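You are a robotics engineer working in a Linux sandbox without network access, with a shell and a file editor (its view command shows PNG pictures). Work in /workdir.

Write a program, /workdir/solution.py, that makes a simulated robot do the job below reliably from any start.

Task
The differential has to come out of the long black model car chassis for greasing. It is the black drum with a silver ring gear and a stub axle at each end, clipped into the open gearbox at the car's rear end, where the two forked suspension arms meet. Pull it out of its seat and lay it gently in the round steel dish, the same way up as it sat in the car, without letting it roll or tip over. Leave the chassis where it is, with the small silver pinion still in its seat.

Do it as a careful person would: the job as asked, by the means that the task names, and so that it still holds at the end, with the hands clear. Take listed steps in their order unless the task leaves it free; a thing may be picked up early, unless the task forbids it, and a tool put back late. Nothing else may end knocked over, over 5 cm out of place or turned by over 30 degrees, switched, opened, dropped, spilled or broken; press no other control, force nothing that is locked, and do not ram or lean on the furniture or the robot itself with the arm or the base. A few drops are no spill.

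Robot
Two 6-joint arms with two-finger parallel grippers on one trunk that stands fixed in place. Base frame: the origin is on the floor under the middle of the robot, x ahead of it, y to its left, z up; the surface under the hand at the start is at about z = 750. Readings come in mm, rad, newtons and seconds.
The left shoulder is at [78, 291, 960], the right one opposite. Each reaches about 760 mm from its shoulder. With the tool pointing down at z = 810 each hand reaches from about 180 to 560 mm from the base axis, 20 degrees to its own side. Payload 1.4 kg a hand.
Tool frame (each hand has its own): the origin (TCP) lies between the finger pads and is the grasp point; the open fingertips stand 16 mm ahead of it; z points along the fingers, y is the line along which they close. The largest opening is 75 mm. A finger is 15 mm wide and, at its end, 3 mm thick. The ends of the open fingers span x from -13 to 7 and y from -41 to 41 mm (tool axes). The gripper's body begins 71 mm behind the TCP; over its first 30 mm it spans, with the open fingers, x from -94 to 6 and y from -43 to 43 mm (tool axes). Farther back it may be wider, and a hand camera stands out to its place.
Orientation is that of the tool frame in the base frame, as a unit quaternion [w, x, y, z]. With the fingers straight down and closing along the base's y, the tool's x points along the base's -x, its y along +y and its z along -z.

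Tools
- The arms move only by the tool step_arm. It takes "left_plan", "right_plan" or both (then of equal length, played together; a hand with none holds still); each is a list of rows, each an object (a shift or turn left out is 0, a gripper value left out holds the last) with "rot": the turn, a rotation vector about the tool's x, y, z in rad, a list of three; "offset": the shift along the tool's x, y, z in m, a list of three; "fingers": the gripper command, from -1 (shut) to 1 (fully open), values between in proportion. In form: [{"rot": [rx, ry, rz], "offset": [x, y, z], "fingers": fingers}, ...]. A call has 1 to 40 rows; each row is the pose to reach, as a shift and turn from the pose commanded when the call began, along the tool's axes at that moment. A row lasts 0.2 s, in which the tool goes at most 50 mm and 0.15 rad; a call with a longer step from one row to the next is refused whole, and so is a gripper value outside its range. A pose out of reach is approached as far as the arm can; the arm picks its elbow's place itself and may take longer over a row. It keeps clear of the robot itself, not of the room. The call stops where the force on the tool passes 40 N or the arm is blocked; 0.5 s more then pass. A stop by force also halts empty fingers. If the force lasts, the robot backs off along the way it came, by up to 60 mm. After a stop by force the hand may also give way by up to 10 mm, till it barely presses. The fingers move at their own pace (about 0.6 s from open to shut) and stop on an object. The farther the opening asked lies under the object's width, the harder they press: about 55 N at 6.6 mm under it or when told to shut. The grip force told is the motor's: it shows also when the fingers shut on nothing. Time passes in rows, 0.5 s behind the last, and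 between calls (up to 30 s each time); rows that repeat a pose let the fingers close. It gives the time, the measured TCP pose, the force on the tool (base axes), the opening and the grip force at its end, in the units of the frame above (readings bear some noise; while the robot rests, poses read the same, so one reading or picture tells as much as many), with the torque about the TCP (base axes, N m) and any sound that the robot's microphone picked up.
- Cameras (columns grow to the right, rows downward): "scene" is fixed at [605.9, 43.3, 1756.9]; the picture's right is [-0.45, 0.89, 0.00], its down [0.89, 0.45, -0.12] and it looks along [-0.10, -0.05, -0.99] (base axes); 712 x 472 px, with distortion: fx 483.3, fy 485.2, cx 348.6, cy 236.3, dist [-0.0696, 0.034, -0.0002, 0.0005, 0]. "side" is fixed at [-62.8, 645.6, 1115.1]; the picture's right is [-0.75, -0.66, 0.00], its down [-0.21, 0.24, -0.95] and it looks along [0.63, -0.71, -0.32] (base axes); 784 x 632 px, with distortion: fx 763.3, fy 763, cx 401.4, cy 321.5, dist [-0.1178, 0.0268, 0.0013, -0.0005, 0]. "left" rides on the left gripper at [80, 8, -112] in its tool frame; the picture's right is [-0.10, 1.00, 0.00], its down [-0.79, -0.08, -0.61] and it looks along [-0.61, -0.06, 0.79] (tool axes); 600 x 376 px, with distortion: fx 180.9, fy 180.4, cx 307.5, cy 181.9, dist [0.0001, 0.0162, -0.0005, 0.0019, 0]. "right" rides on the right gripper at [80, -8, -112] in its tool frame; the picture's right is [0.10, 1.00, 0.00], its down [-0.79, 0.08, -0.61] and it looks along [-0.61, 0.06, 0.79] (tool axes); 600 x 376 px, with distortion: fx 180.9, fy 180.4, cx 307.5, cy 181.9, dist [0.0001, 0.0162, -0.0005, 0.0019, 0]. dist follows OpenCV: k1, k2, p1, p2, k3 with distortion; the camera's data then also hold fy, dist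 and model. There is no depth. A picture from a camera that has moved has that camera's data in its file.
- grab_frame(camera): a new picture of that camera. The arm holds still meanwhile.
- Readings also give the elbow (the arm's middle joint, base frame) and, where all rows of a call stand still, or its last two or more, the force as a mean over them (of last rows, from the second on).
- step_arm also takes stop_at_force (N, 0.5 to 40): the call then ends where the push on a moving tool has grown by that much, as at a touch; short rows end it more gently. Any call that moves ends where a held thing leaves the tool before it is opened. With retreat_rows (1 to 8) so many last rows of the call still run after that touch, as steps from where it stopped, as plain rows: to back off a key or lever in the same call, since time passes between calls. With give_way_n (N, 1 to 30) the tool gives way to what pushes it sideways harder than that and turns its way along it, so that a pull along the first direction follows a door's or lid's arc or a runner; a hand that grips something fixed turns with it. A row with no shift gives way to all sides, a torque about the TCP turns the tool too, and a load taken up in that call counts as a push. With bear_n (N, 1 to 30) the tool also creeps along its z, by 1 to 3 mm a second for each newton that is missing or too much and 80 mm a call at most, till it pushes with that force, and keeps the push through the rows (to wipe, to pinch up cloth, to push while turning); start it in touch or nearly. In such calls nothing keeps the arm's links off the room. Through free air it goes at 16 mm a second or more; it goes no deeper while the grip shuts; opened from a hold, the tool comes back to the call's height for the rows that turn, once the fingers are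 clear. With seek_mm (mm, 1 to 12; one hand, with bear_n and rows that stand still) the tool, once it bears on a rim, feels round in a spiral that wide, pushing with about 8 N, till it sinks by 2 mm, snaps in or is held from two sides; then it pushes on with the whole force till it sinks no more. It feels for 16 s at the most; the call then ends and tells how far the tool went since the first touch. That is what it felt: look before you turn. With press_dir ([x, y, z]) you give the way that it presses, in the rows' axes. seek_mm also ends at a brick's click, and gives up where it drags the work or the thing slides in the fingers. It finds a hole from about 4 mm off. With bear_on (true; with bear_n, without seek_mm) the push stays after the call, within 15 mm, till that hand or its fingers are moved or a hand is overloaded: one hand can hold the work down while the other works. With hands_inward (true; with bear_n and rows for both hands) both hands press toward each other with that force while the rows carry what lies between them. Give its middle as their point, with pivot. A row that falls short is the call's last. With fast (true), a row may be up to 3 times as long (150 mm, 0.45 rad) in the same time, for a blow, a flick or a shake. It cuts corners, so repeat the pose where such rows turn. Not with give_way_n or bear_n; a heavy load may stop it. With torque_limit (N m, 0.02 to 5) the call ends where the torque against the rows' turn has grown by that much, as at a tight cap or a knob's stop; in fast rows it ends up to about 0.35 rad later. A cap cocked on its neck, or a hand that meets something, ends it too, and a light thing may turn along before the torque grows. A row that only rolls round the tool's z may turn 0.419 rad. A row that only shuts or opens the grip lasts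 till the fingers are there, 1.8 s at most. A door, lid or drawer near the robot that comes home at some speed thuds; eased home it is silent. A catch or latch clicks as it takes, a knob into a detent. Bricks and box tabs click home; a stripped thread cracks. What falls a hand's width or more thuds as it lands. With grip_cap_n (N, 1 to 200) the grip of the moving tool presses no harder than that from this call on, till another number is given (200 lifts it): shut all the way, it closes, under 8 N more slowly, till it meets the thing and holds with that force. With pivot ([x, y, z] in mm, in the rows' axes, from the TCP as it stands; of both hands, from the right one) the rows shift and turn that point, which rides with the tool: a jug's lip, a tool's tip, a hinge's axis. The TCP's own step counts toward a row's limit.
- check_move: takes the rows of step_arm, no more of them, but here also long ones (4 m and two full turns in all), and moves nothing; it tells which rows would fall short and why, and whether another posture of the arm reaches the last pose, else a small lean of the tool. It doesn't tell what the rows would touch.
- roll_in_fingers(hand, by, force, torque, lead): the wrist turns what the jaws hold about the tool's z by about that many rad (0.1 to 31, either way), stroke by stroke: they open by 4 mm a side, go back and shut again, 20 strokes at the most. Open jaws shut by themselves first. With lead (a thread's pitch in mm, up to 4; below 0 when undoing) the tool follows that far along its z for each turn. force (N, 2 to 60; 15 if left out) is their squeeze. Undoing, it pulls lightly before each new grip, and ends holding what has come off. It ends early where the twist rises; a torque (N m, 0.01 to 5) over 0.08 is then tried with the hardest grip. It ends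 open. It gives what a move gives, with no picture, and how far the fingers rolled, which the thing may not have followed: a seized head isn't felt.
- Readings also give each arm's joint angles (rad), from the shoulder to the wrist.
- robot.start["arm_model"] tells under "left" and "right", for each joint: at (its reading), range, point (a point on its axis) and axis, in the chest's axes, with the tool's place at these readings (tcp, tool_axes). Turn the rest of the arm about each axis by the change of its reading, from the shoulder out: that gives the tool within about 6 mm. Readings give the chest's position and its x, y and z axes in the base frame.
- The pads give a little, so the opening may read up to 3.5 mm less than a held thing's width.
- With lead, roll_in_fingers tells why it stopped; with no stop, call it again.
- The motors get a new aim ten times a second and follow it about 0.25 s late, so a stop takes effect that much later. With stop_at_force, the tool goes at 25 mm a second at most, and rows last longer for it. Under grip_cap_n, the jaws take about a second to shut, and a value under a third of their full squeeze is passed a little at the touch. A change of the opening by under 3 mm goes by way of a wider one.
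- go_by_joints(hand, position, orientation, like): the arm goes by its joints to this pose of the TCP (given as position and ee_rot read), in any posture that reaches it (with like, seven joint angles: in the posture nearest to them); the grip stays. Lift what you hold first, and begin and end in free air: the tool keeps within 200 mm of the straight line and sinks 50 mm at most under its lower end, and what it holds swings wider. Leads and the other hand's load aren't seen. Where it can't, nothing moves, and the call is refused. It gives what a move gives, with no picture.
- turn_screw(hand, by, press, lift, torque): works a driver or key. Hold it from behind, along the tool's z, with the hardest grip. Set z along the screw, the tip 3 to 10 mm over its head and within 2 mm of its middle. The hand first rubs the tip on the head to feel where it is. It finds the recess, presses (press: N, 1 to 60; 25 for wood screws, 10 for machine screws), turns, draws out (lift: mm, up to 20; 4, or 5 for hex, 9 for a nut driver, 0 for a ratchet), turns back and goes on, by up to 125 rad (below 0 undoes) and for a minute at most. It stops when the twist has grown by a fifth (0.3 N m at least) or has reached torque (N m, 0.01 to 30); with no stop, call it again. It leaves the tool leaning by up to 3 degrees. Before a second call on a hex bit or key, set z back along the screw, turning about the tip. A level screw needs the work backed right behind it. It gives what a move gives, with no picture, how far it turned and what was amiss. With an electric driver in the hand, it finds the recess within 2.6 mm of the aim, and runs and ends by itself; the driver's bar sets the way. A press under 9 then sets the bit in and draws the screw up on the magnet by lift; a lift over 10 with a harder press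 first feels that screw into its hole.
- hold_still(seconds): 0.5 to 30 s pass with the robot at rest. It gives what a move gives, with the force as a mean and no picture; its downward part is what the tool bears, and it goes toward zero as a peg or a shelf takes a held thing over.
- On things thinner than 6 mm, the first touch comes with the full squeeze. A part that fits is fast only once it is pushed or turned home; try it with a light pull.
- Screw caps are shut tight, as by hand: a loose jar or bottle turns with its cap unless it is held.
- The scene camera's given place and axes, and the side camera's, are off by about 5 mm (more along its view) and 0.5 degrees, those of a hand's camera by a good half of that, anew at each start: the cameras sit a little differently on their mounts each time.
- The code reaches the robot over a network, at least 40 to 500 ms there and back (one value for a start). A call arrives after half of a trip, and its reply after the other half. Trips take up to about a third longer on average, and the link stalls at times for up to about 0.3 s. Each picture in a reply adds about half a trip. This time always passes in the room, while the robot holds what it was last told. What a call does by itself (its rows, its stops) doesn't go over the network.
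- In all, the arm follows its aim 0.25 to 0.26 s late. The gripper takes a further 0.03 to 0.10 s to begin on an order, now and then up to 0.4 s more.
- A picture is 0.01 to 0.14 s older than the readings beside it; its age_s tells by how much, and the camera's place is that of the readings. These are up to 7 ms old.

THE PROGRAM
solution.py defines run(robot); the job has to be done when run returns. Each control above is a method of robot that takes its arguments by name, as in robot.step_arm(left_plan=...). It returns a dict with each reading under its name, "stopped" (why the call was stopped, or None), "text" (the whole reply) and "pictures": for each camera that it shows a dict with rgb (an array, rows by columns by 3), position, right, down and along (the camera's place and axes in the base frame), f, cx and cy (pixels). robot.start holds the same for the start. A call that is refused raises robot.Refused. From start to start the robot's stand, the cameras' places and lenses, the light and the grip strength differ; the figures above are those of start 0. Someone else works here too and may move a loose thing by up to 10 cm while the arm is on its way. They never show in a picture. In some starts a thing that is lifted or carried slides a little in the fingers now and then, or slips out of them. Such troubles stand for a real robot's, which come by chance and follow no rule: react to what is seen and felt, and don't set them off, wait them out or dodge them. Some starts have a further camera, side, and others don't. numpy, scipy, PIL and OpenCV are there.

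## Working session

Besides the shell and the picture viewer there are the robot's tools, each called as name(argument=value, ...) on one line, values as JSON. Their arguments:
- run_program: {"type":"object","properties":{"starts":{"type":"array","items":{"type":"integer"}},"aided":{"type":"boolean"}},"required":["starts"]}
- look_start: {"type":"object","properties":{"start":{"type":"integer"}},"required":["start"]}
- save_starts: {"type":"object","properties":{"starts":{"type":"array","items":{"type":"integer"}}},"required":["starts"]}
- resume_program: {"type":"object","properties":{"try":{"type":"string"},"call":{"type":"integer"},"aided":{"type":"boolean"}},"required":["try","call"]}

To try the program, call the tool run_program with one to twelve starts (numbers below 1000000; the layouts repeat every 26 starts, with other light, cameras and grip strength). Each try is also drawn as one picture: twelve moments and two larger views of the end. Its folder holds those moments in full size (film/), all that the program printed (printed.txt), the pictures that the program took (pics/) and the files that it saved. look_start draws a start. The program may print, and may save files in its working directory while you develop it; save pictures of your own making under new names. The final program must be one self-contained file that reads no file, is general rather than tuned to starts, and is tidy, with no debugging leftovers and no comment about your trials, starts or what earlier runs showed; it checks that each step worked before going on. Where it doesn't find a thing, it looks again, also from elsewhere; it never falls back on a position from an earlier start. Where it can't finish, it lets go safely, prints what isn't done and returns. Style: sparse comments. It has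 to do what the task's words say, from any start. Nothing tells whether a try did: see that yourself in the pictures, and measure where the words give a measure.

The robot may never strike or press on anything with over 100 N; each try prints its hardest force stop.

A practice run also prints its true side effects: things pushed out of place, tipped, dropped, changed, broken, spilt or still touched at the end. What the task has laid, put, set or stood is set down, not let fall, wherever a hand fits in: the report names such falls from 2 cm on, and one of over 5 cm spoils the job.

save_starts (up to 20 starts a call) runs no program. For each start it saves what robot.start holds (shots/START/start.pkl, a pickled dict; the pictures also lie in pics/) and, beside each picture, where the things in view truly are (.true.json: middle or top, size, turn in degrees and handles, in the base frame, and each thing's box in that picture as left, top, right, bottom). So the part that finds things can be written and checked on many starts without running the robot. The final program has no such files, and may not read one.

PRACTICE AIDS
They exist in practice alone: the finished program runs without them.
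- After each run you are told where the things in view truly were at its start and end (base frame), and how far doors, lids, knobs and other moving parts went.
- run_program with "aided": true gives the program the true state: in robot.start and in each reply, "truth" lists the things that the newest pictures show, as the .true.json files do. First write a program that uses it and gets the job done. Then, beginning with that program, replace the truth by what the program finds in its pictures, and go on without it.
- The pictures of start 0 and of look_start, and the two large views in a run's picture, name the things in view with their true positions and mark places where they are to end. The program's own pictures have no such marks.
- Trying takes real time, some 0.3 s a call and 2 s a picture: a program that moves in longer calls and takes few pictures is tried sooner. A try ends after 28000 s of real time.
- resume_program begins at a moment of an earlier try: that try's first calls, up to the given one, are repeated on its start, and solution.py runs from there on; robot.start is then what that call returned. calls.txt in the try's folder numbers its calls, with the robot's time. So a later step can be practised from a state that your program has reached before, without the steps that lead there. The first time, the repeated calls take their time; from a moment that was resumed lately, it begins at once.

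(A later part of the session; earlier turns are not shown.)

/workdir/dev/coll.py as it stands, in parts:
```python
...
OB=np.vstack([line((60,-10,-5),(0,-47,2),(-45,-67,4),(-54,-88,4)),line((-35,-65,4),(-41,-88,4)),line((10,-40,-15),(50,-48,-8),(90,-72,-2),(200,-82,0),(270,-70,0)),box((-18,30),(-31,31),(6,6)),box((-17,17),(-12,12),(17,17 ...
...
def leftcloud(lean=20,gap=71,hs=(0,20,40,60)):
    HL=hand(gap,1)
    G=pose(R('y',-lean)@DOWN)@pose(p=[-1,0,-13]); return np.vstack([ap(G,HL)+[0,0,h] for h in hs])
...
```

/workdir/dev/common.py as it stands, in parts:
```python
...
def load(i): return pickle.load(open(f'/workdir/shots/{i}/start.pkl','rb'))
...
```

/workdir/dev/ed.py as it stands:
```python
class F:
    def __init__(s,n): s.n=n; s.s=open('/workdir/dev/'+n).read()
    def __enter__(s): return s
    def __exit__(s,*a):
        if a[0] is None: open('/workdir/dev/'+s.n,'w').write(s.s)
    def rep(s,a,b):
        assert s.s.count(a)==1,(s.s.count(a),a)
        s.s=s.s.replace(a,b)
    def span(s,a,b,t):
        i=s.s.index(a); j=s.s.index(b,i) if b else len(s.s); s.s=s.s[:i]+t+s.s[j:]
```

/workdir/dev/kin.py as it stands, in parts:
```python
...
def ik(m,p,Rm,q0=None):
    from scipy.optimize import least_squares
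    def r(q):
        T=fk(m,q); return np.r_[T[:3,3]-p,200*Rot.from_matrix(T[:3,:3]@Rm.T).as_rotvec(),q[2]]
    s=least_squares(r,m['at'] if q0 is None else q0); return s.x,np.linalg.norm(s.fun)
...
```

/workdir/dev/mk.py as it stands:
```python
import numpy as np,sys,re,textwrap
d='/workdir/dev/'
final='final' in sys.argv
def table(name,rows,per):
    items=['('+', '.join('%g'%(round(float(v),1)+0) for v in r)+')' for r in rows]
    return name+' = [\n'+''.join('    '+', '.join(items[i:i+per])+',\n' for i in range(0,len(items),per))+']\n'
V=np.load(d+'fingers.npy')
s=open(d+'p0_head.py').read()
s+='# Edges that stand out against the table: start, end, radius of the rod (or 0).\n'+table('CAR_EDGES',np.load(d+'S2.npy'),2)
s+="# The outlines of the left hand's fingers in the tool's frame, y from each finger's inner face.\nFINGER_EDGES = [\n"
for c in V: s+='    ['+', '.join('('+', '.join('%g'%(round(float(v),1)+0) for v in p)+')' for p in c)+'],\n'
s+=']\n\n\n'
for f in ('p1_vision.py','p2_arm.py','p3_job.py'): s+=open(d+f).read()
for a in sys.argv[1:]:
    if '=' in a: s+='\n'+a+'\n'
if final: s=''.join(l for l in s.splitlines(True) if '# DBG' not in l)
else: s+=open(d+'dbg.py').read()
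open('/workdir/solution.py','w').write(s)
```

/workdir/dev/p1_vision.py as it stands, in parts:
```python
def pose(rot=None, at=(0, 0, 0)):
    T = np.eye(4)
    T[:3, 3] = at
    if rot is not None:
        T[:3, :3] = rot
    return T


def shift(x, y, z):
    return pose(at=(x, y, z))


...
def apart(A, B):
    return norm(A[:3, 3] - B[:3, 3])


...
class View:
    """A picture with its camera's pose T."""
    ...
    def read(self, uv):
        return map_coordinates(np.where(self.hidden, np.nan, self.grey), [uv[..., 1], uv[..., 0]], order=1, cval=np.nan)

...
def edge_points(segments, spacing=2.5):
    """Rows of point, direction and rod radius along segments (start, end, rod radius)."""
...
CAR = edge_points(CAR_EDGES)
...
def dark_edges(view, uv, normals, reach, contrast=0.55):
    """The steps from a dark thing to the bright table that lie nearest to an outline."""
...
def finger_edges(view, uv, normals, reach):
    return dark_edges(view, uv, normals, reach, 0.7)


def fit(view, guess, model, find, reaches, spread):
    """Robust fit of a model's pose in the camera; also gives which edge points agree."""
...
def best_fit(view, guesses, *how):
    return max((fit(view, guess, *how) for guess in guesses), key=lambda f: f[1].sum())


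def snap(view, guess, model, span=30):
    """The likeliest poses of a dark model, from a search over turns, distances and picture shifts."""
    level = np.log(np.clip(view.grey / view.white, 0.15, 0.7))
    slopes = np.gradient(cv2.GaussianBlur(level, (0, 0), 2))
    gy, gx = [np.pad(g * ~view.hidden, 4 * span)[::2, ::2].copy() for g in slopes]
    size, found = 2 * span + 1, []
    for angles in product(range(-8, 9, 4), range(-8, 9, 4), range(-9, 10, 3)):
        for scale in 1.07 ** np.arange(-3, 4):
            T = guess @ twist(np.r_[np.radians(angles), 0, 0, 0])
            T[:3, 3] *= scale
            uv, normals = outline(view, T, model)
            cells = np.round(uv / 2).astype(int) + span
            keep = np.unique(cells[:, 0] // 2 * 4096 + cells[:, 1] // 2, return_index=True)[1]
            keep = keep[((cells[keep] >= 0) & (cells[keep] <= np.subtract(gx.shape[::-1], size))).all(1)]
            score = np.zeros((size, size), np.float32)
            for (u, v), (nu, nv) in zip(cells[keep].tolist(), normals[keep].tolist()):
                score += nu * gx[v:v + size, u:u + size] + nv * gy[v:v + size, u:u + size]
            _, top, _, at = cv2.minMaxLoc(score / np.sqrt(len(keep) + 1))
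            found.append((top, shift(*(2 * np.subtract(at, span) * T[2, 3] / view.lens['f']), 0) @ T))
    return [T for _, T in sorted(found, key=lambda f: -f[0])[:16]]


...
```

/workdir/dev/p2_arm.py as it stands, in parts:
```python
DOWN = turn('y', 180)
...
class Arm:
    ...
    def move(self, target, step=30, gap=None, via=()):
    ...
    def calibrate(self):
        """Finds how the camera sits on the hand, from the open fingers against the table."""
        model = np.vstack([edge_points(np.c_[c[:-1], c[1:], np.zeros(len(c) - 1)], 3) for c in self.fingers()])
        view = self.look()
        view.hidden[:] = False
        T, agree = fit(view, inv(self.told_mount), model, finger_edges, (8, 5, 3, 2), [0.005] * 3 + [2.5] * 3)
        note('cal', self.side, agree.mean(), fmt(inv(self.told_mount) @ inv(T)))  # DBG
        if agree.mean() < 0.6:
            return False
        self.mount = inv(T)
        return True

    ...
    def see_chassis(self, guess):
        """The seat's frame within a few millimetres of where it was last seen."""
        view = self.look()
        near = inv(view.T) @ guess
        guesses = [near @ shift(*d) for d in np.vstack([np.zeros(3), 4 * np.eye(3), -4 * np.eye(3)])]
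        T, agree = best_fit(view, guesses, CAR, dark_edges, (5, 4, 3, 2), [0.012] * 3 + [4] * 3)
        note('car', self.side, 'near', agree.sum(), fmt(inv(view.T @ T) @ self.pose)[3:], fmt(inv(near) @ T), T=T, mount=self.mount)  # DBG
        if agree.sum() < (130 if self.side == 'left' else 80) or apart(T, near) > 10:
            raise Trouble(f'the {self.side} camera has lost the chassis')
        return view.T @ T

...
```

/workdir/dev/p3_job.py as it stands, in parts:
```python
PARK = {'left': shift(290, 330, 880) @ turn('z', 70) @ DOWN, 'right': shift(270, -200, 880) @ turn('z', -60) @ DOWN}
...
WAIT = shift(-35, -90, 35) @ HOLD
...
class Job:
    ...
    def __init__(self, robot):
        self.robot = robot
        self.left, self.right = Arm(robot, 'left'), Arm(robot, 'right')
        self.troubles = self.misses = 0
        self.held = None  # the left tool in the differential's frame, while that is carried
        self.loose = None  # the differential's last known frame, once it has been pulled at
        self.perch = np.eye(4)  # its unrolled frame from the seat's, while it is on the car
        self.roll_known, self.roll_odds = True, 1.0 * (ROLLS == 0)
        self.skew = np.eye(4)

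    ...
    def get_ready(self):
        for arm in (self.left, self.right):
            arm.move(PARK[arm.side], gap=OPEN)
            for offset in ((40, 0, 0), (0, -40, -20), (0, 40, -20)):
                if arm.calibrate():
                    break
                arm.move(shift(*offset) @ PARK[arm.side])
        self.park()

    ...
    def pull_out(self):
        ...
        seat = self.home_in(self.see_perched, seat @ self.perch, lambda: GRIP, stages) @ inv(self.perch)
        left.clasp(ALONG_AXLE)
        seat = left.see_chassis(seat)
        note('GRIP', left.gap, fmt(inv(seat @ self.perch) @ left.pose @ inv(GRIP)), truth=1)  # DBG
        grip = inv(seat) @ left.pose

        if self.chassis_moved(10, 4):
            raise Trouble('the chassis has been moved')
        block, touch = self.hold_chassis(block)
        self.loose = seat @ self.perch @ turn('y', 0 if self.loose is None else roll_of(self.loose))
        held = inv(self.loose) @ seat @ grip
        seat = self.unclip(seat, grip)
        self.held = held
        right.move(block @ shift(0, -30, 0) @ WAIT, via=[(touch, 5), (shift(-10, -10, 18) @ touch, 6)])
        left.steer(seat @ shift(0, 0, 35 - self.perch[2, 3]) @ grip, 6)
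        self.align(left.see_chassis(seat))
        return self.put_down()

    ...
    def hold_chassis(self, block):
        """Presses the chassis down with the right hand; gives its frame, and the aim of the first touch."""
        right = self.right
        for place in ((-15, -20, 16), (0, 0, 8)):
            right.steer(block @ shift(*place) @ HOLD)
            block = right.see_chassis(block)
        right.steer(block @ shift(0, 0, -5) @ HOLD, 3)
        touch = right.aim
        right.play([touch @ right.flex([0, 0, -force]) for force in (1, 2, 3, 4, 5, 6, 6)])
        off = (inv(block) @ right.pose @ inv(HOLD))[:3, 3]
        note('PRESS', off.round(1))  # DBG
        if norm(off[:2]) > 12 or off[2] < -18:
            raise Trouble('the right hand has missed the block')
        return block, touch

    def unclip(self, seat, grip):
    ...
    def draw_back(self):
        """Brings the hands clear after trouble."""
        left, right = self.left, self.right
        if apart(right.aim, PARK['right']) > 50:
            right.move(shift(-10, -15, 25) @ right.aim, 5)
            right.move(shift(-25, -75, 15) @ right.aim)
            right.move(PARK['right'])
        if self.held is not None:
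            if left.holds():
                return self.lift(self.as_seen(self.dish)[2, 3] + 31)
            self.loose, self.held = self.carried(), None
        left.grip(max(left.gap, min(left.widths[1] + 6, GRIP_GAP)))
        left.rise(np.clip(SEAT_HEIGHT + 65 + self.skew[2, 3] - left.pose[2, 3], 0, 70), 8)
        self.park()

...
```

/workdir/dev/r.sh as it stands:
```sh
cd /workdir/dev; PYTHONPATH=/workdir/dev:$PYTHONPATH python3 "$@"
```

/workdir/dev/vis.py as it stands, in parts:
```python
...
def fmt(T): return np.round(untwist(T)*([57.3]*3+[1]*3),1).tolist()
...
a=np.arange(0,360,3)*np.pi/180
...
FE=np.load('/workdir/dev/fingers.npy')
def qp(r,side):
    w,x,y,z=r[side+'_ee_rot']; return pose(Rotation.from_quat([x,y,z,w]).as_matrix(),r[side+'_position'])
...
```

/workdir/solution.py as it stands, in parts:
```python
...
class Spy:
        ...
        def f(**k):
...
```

```bash
cd /workdir/dev; cat coll.py | head -60; grep -h "cal right\|cal left" /workdir/runs/03[0-3]*/notes.txt | awk '{print $3,$4}' | sort | uniq -c | awk '{printf "%s %s x%s; ",$2,$3,$1}'; cat > /tmp/c.py <<'E'
from vis import *
L=pickle.load(open('/workdir/runs/033_start85/log.pkl','rb'))
G=[e['reply']['pictures']['right']['rgb'] for e in L if e['kind']=='grab_frame' and e['args']['camera']=='right']
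cv2.imwrite('/tmp/o.png',np.hstack([G[0],G[2]])[...,::-1])
E
bash r.sh /tmp/c.py
```

```text
from kin import *; from trk import *
from scipy.spatial import cKDTree
import itertools
np.set_printoptions(suppress=True,precision=2,linewidth=170)
def box(x,y,z,d=8): return np.array(list(itertools.product(*[np.linspace(a,b,max(2,int(abs(b-a)/d)+1)) for a,b in (x,y,z)])))
def hand(gap,sg):
    P=[]
    for z in np.arange(16,-72,-4):
        x0=np.interp(-z,[-16,22,50,62,71],[-8,-35,-68,-94,-94]); t=np.interp(-z,[-16,18,61],[3,9,26])
        for x in np.linspace(x0,8,int((8-x0)/6)+2):
            tt=np.interp(x,[x0,8],[min(t,8),t])
            for s in (1,-1): P.append([[x,s*gap/2,z],[x,s*(gap/2+tt),z]])
    P.append(box((-94,6),(-43,43),(-101,-71))); P.append(box((-94,-74),(-20,20),(-130,-101)))
    a=np.arange(0,6.28,.3)
    for z in range(-215,-100,8): P.append(np.c_[-44+30*np.cos(a),30*np.sin(a),a*0+z])
    P.append(box((-14,80),(-6,6),(-136,-120))); P.append(box((70,108),(sg*8-14,sg*8+14),(-142,-104)))
    P.append(box((-120,-20),(-35,35),(-270,-170),14))
    return np.vstack(P)
def line(*pts):
    return np.vstack([np.linspace(a,b,int(np.linalg.norm(np.subtract(a,b))/4)+2) for a,b in zip(pts[:-1],pts[1:])])
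OB=np.vstack([line((60,-10,-5),(0,-47,2),(-45,-67,4),(-54,-88,4)),line((-35,-65,4),(-41,-88,4)),line((10,-40,-15),(50,-48,-8),(90,-72,-2),(200,-82,0),(270,-70,0)),box((-18,30),(-31,31),(6,6)),box((-17,17),(-12,12),(17,17))])
s=load(0); ML=s['arm_model']['left']; MR=s['arm_model']['right']
def jac(m,q):
    T=fk(m,q); J=np.zeros((6,7))
    for i in range(7):
        U=fk(m,q+np.eye(7)[i]*1e-5); J[:3,i]=(U[:3,3]-T[:3,3])/1e-5; J[3:,i]=Rot.from_matrix(U[:3,:3]@T[:3,:3].T).as_rotvec()/1e-5
    return J
HL=hand(71,1); HR=hand(0,-1)
def leftcloud(lean=20,gap=71,hs=(0,20,40,60)):
    HL=hand(gap,1)
    G=pose(R('y',-lean)@DOWN)@pose(p=[-1,0,-13]); return np.vstack([ap(G,HL)+[0,0,h] for h in hs])
if __name__=='__main__':
    tl=cKDTree(leftcloud()); to=cKDTree(OB); D=np.array([456,72,782]); out=[]
    for P in [(-35,0,0),(-42,-5,0),(-48,-30,-17),(-50,-45,-17),(95,-15,-30),(100,-35,-30),(120,-15,-30),(120,-40,-30),(140,-35,-30),(60,-80,-30)]:
        res=[]
        for tilt in (15,25,35,45,55):
            for az in range(0,121,20):
                for yaw in range(-120,121,30):
                    Rm=R('z',az)@R('y',-tilt)@R('z',yaw-az)@DOWN
                    T=pose(Rm,P)@pose(p=[0,0,-16]); C=ap(T,HR)
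                    far=HR[:,2]<-25
                    low=C[far,2].min()+32
                    if low<20: continue
                    cl=tl.query(C[::3],distance_upper_bound=60)[0].min()
                    if cl<12: continue
                    co=to.query(C,distance_upper_bound=60)[0].min()
                    if co<8: continue
                    q,e=ik(MR,T[:3,3]+D,Rm,[-.5,.8,0,1.3,.5,1.5,0])
                    if e>3 or q[3]<.7 or abs(q[4])>1.2 or abs(q[6])>1.9: continue
                    res.append((min(cl,35)+min(co,15)+20*min(q[3],1.2),tilt,az,yaw,round(min(cl,60)),round(min(co,60)),round(low),q.round(2),jac(MR,q)[2].round()))
        res.sort(key=lambda r:-r[0]); print(P,len(res),flush=True)
        for r in res[:4]: print('   ',*r[1:])
left 0.96 x3; left 0.97 x2; left 0.98 x12; left 0.99 x16; right 0.45 x1; right 0.5 x1; right 0.51 x2; right 0.75 x1; right 0.77 x1; right 0.88 x2; right 0.9 x1; right 0.91 x1; right 0.95 x1; right 0.96 x1; right 0.97 x1; right 0.98 x8; right 0.99 x15; 
```

View /tmp/o.png

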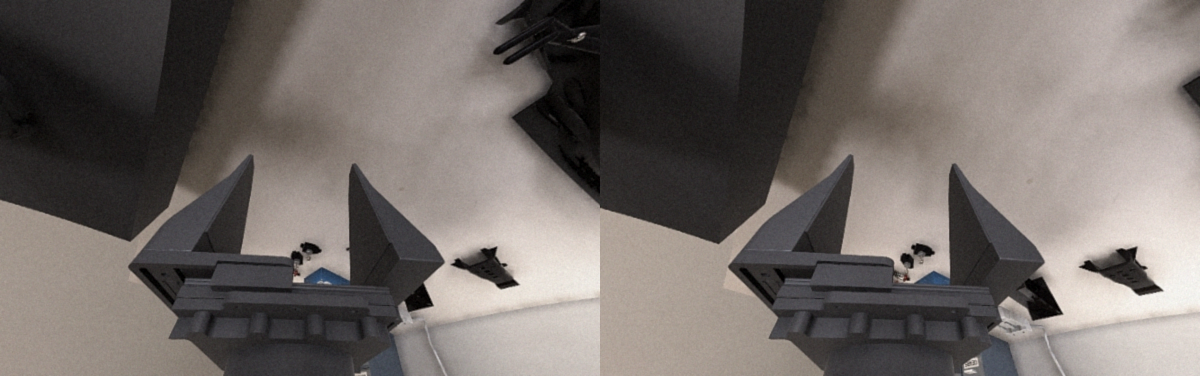

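```bash
cd /workdir/dev; cat > /tmp/c.py <<'E'
from vis import *
def fingers(side,gap):
    o=[np.add(c,[0,s*gap/2,0]) for c,s in zip(FE,(-1,1))]
    return o if side=='left' else [c[::-1]*[1,-1,1] for c in o]
worst=[]
for d in sorted(glob.glob('/workdir/runs/03[0-3]*')):
    L=pickle.load(open(d+'/log.pkl','rb')); S=L[0]['reply']
    for e in L:
        if e['kind']=='grab_frame': last=e
        if e['kind']=='note' and e['a'][0]=='cal':
            side=e['a'][1]; told=inv(qp(S,side))@View(S['pictures'][side]).T; v=View(last['reply']['pictures'][side])
            model=np.vstack([edge_points(np.c_[c[:-1],c[1:],np.zeros(len(c)-1)],3) for c in fingers(side,74.9)])
            R=[fit(v,inv(told),model,lambda v,uv,n,r:dark_edges(v,uv,n,r,k),(8,5,3,2),[0.005]*3+[2.5]*3) for k in (0.7,0.8,0.9)]
            if R[0][1].mean()<0.9: print(d[-11:],side,[(round(a.mean(),2).item(),fmt(inv(told)@inv(T))[3:]) for T,a in R])
            else: worst.append([apart(inv(R[0][0]),inv(T)) for T,a in R]+[a.mean() for T,a in R])
print(np.max(worst,0)[:3].round(2).tolist(),np.min(worst,0)[3:].round(2).tolist())
E
bash r.sh /tmp/c.py; cat > /tmp/cl.py <<'E'
from coll import *
tl=cKDTree(leftcloud(20,69,(0,10,20,30))); to=cKDTree(OB)
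for yaw,lean,roll in [(31,58,-88),(31,55,-88),(31,52,-88),(40,52,-88),(40,55,-88),(31,58,-100),(31,55,-100),(40,55,-100),(45,52,-100),(45,52,-88),(31,52,-100)]:
    Rm=R('z',yaw)@R('y',-lean)@R('z',roll)@DOWN; T=pose(Rm,(-35,-2,5))@pose(p=[0,0,-16]); C=ap(T,HR); far=HR[:,2]<-25
    q,e=ik(MR,T[:3,3]+[406,22,782],Rm,[.9,.6,0,2.6,-1.1,1.9,1.7])
    print(yaw,lean,roll,'left hand %.0f car %.0f table %.0f'%(tl.query(C)[0].min(),to.query(C)[0].min(),C[far,2].min()+32),q.round(2),'ret',[round(tl.query(C+d)[0].min()) for d in ([0,0,15],[0,-10,15],[-10,-10,18],[0,-20,18])])
print(np.round(MR['range'],2).tolist())
E
bash r.sh /tmp/cl.py
```

```text
030_start49 right [(0.88, [1.5, -0.5, -3.9]), (0.99, [1.4, -0.5, -4.0]), (0.99, [1.4, -0.5, -4.0])]
031_start55 right [(0.77, [0.5, -0.7, -0.4]), (0.91, [0.5, -0.7, -0.5]), (0.96, [0.5, -0.8, -0.4])]
031_start57 right [(0.88, [1.4, 2.1, 0.8]), (0.98, [1.4, 2.0, 0.9]), (0.98, [1.4, 2.0, 0.9])]
031_start58 right [(0.46, [-3.1, -3.3, 4.2]), (0.77, [-3.6, 3.2, 3.4]), (0.83, [-3.6, 3.2, 3.5])]
031_start58 right [(0.75, [-3.6, 3.2, 3.3]), (0.99, [-3.6, 2.9, 3.7]), (0.99, [-3.6, 2.9, 3.7])]
033_start85 right [(0.51, [2.5, 1.1, -0.0]), (0.53, [2.4, 1.1, -0.5]), (0.53, [2.4, 1.1, -0.5])]
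033_start85 right [(0.5, [2.5, 1.1, -0.0]), (0.51, [2.3, 1.1, -0.6]), (0.51, [2.3, 1.1, -0.6])]
033_start85 right [(0.51, [2.5, 1.1, -0.1]), (0.53, [2.3, 1.1, -0.5]), (0.53, [2.3, 1.1, -0.5])]
[0.0, 0.25, 0.25] [0.9, 0.96, 0.96]
31 58 -88 left hand 17 car 12 table 46 [ 0.79  0.63  0.    2.56 -1.05  1.78  1.67] ret [11, 11, 20, 12]
31 55 -88 left hand 12 car 12 table 51 [ 0.78  0.59  0.    2.53 -0.92  1.77  1.68] ret [8, 8, 15, 8]
31 52 -88 left hand 7 car 12 table 54 [ 0.78  0.55 -0.    2.5  -0.8   1.76  1.68] ret [4, 4, 10, 3]
40 52 -88 left hand 5 car 11 table 54 [ 0.7   0.56  0.    2.49 -0.81  1.57  1.54] ret [2, 5, 12, 5]
40 55 -88 left hand 9 car 11 table 51 [ 0.7   0.6   0.    2.52 -0.93  1.57  1.54] ret [5, 7, 14, 7]
31 58 -100 left hand 7 car 13 table 33 [ 0.79  0.67  0.    2.57 -1.1   1.79  1.88] ret [4, 5, 10, 5]
31 55 -100 left hand 4 car 13 table 39 [ 0.79  0.62 -0.    2.55 -0.97  1.77  1.89] ret [3, 3, 4, 5]
40 55 -100 left hand 3 car 11 table 39 [ 0.7   0.63  0.    2.54 -0.98  1.58  1.75] ret [3, 5, 8, 6]
45 52 -100 left hand 3 car 11 table 44 [ 0.66  0.59 -0.    2.49 -0.84  1.47  1.67] ret [2, 3, 11, 7]
45 52 -88 left hand 1 car 10 table 54 [ 0.66  0.56 -0.    2.47 -0.79  1.47  1.46] ret [1, 3, 8, 3]
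31 52 -100 left hand 1 car 13 table 44 [ 0.79  0.57  0.    2.52 -0.85  1.76  1.9 ] ret [1, 2, 2, 2]
[[-2.58, 3.02], [-1.54, 2.06], [0.0, 0.0], [0.03, 3.05], [-1.54, 1.54], [0.03, 3.11], [-2.06, 2.06]]
```

```bash
cd /workdir/dev; sed -i 's|R=\[fit(v,inv(told),model,lambda v,uv,n,r:dark_edges(v,uv,n,r,k),(8,5,3,2),\[0.005\]\*3+\[2.5\]\*3) for k in (0.7,0.8,0.9)\]|R=[fit(v,inv(told),model,finger_edges,(8,5,3,2),[0.005]*3+[2.5]*3)]+[best_fit(v,[inv(told)@shift(*d) for d in np.vstack([np.zeros(3),4*np.eye(3),-4*np.eye(3)])],model,lambda v,uv,n,r:dark_edges(v,uv,n,r,k),(8,5,3,2),[0.005]*3+[2.5]*3) for k in (0.7,0.8)]|' /tmp/c.py; bash r.sh /tmp/c.py; cat > /tmp/cl.py <<'E'
from coll import *
to=cKDTree(OB)
Rm=R('z',31)@R('y',-58)@R('z',-88)@DOWN; T=pose(Rm,(-35,-2,5))@pose(p=[0,0,-16]); C=ap(T,HR)
for h in (0,10,20):
    tl=cKDTree(leftcloud(20,69,(h,)))
    print(h,[(d,round(tl.query(C+d)[0].min()),round(to.query(C+d)[0].min())) for d in ([0,0,0],[-10,-10,18],[0,-10,9],[0,-20,12],[0,-20,18],[0,-40,20],[0,-60,26],[0,-90,35])])
E
bash r.sh /tmp/cl.py
```

```text
030_start49 right [(0.88, [1.5, -0.5, -3.9]), (0.9, [1.5, -0.9, -3.1]), (0.99, [1.4, -0.5, -4.0])]
031_start55 right [(0.77, [0.5, -0.7, -0.4]), (0.77, [0.5, -0.7, -0.4]), (0.91, [0.5, -0.7, -0.5])]
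031_start57 right [(0.88, [1.4, 2.1, 0.8]), (0.88, [1.4, 2.1, 0.8]), (0.99, [1.4, 2.0, 0.9])]
031_start58 right [(0.46, [-3.1, -3.3, 4.2]), (0.73, [-3.6, 3.1, 3.6]), (0.77, [-3.6, 3.2, 3.4])]
031_start58 right [(0.75, [-3.6, 3.2, 3.3]), (0.75, [-3.6, 3.2, 3.3]), (0.99, [-3.6, 2.9, 3.7])]
033_start85 right [(0.51, [2.5, 1.1, -0.0]), (0.9, [5.2, 0.7, 9.5]), (0.91, [5.2, 0.7, 9.5])]
033_start85 right [(0.5, [2.5, 1.1, -0.0]), (0.95, [5.2, 0.7, 9.4]), (0.95, [5.2, 0.7, 9.4])]
033_start85 right [(0.51, [2.5, 1.1, -0.1]), (0.9, [5.1, 0.6, 9.5]), (0.93, [5.2, 0.7, 9.5])]
[0.0, 0.78, 0.71] [0.9, 0.91, 0.96]
0 [([0, 0, 0], 17, 12), ([-10, -10, 18], 20, 25), ([0, -10, 9], 13, 14), ([0, -20, 12], 14, 17), ([0, -20, 18], 12, 20), ([0, -40, 20], 11, 22), ([0, -60, 26], 18, 25), ([0, -90, 35], 33, 33)]
10 [([0, 0, 0], 20, 12), ([-10, -10, 18], 23, 25), ([0, -10, 9], 17, 14), ([0, -20, 12], 17, 17), ([0, -20, 18], 15, 20), ([0, -40, 20], 15, 22), ([0, -60, 26], 22, 25), ([0, -90, 35], 38, 33)]
20 [([0, 0, 0], 21, 12), ([-10, -10, 18], 26, 25), ([0, -10, 9], 21, 14), ([0, -20, 12], 20, 17), ([0, -20, 18], 18, 20), ([0, -40, 20], 19, 22), ([0, -60, 26], 27, 25), ([0, -90, 35], 42, 33)]
```

```bash
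cd /workdir/dev; cat > /tmp/e.py <<'E'
from ed import F
with F('p1_vision.py') as f:
    f.rep('dark_edges(view, uv, normals, reach, 0.7)','dark_edges(view, uv, normals, reach, 0.8)')
    f.rep('''def snap(view''','''def around(T, distance):
    return [T] + [T @ shift(*d) for d in distance * np.vstack([np.eye(3), -np.eye(3)])]


def snap(view''')
with F('p2_arm.py') as f:
    f.rep('''        T, agree = fit(view, inv(self.told_mount), model, finger_edges, (8, 5, 3, 2), [0.005] * 3 + [2.5] * 3)
''','''        T = inv(self.told_mount)
        for distance in (5, 0):
            T, agree = best_fit(view, around(T, distance), model, finger_edges, (8, 5, 3, 2), [0.005] * 3 + [2.5] * 3)
''')
    f.rep('if agree.mean() < 0.6:','if agree.mean() < 0.7:')
    f.rep('''        guesses = [near @ shift(*d) for d in np.vstack([np.zeros(3), 4 * np.eye(3), -4 * np.eye(3)])]
        T, agree = best_fit(view, guesses, CAR''','''        T, agree = best_fit(view, around(near, 4), CAR''')
with F('p3_job.py') as f:
    f.rep('''        block, touch = self.hold_chassis(block)
''','''        touch = self.hold_chassis(block)
''')
    f.rep('''        right.move(block @ shift(0, -30, 0) @ WAIT, via=[(touch, 5), (shift(-10, -10, 18) @ touch, 6)])
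''','''        self.clear_right(touch)
''')
    f.rep('gives its frame, and the aim of the first touch','gives the aim of the first touch')
    f.rep('''        return block, touch
''','''        return touch

    def clear_right(self, start):
        """Takes the right hand off the car sideways, between the left hand and the robot's body."""
        via = [(start, 5), (shift(0, -20, 14) @ start, 7), (shift(0, -90, 40) @ start, 30)]
        self.right.move(shift(-30, -120, 45) @ start, via=via)
''')
    f.rep('''            right.move(shift(-10, -15, 25) @ right.aim, 5)
            right.move(shift(-25, -75, 15) @ right.aim)
''','''            if right.aim[1, 3] > self.chassis[1, 3] - 70:
                self.clear_right(shift(0, 0, 10) @ right.aim)
''')
    f.rep('''        self.troubles = self.misses = 0
''','''        self.troubles = self.misses = 0
        self.chassis = self.dish = self.clearing = self.before = None
''')
    f.rep('''            for offset in ((40, 0, 0), (0, -40, -20), (0, 40, -20)):
                if arm.calibrate():
                    break
                arm.move(shift(*offset) @ PARK[arm.side])
''','''            for offset in ((40, 0, 0), (0, -40, -20), (0, 40, -20)):
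                if arm.calibrate():
                    break
                arm.move(shift(*offset) @ PARK[arm.side])
''')
E
bash r.sh /tmp/e.py; sed -n '/def draw_back/,/def check_chassis/p' p3_job.py; python3 mk.py CYCLES=1;  python3 -c "import ast;ast.parse(open('/workdir/solution.py').read())"
```

```text
    def draw_back(self):
        """Brings the hands clear after trouble."""
        left, right = self.left, self.right
        if apart(right.aim, PARK['right']) > 50:
            if right.aim[1, 3] > self.chassis[1, 3] - 70:
                self.clear_right(shift(0, 0, 10) @ right.aim)
            right.move(PARK['right'])
        if self.held is not None:
            if left.holds():
                return self.lift(self.as_seen(self.dish)[2, 3] + 31)
            self.loose, self.held = self.carried(), None
        left.grip(max(left.gap, min(left.widths[1] + 6, GRIP_GAP)))
        left.rise(np.clip(SEAT_HEIGHT + 65 + self.skew[2, 3] - left.pose[2, 3], 0, 70), 8)
        self.park()

    def check_chassis(self):
```

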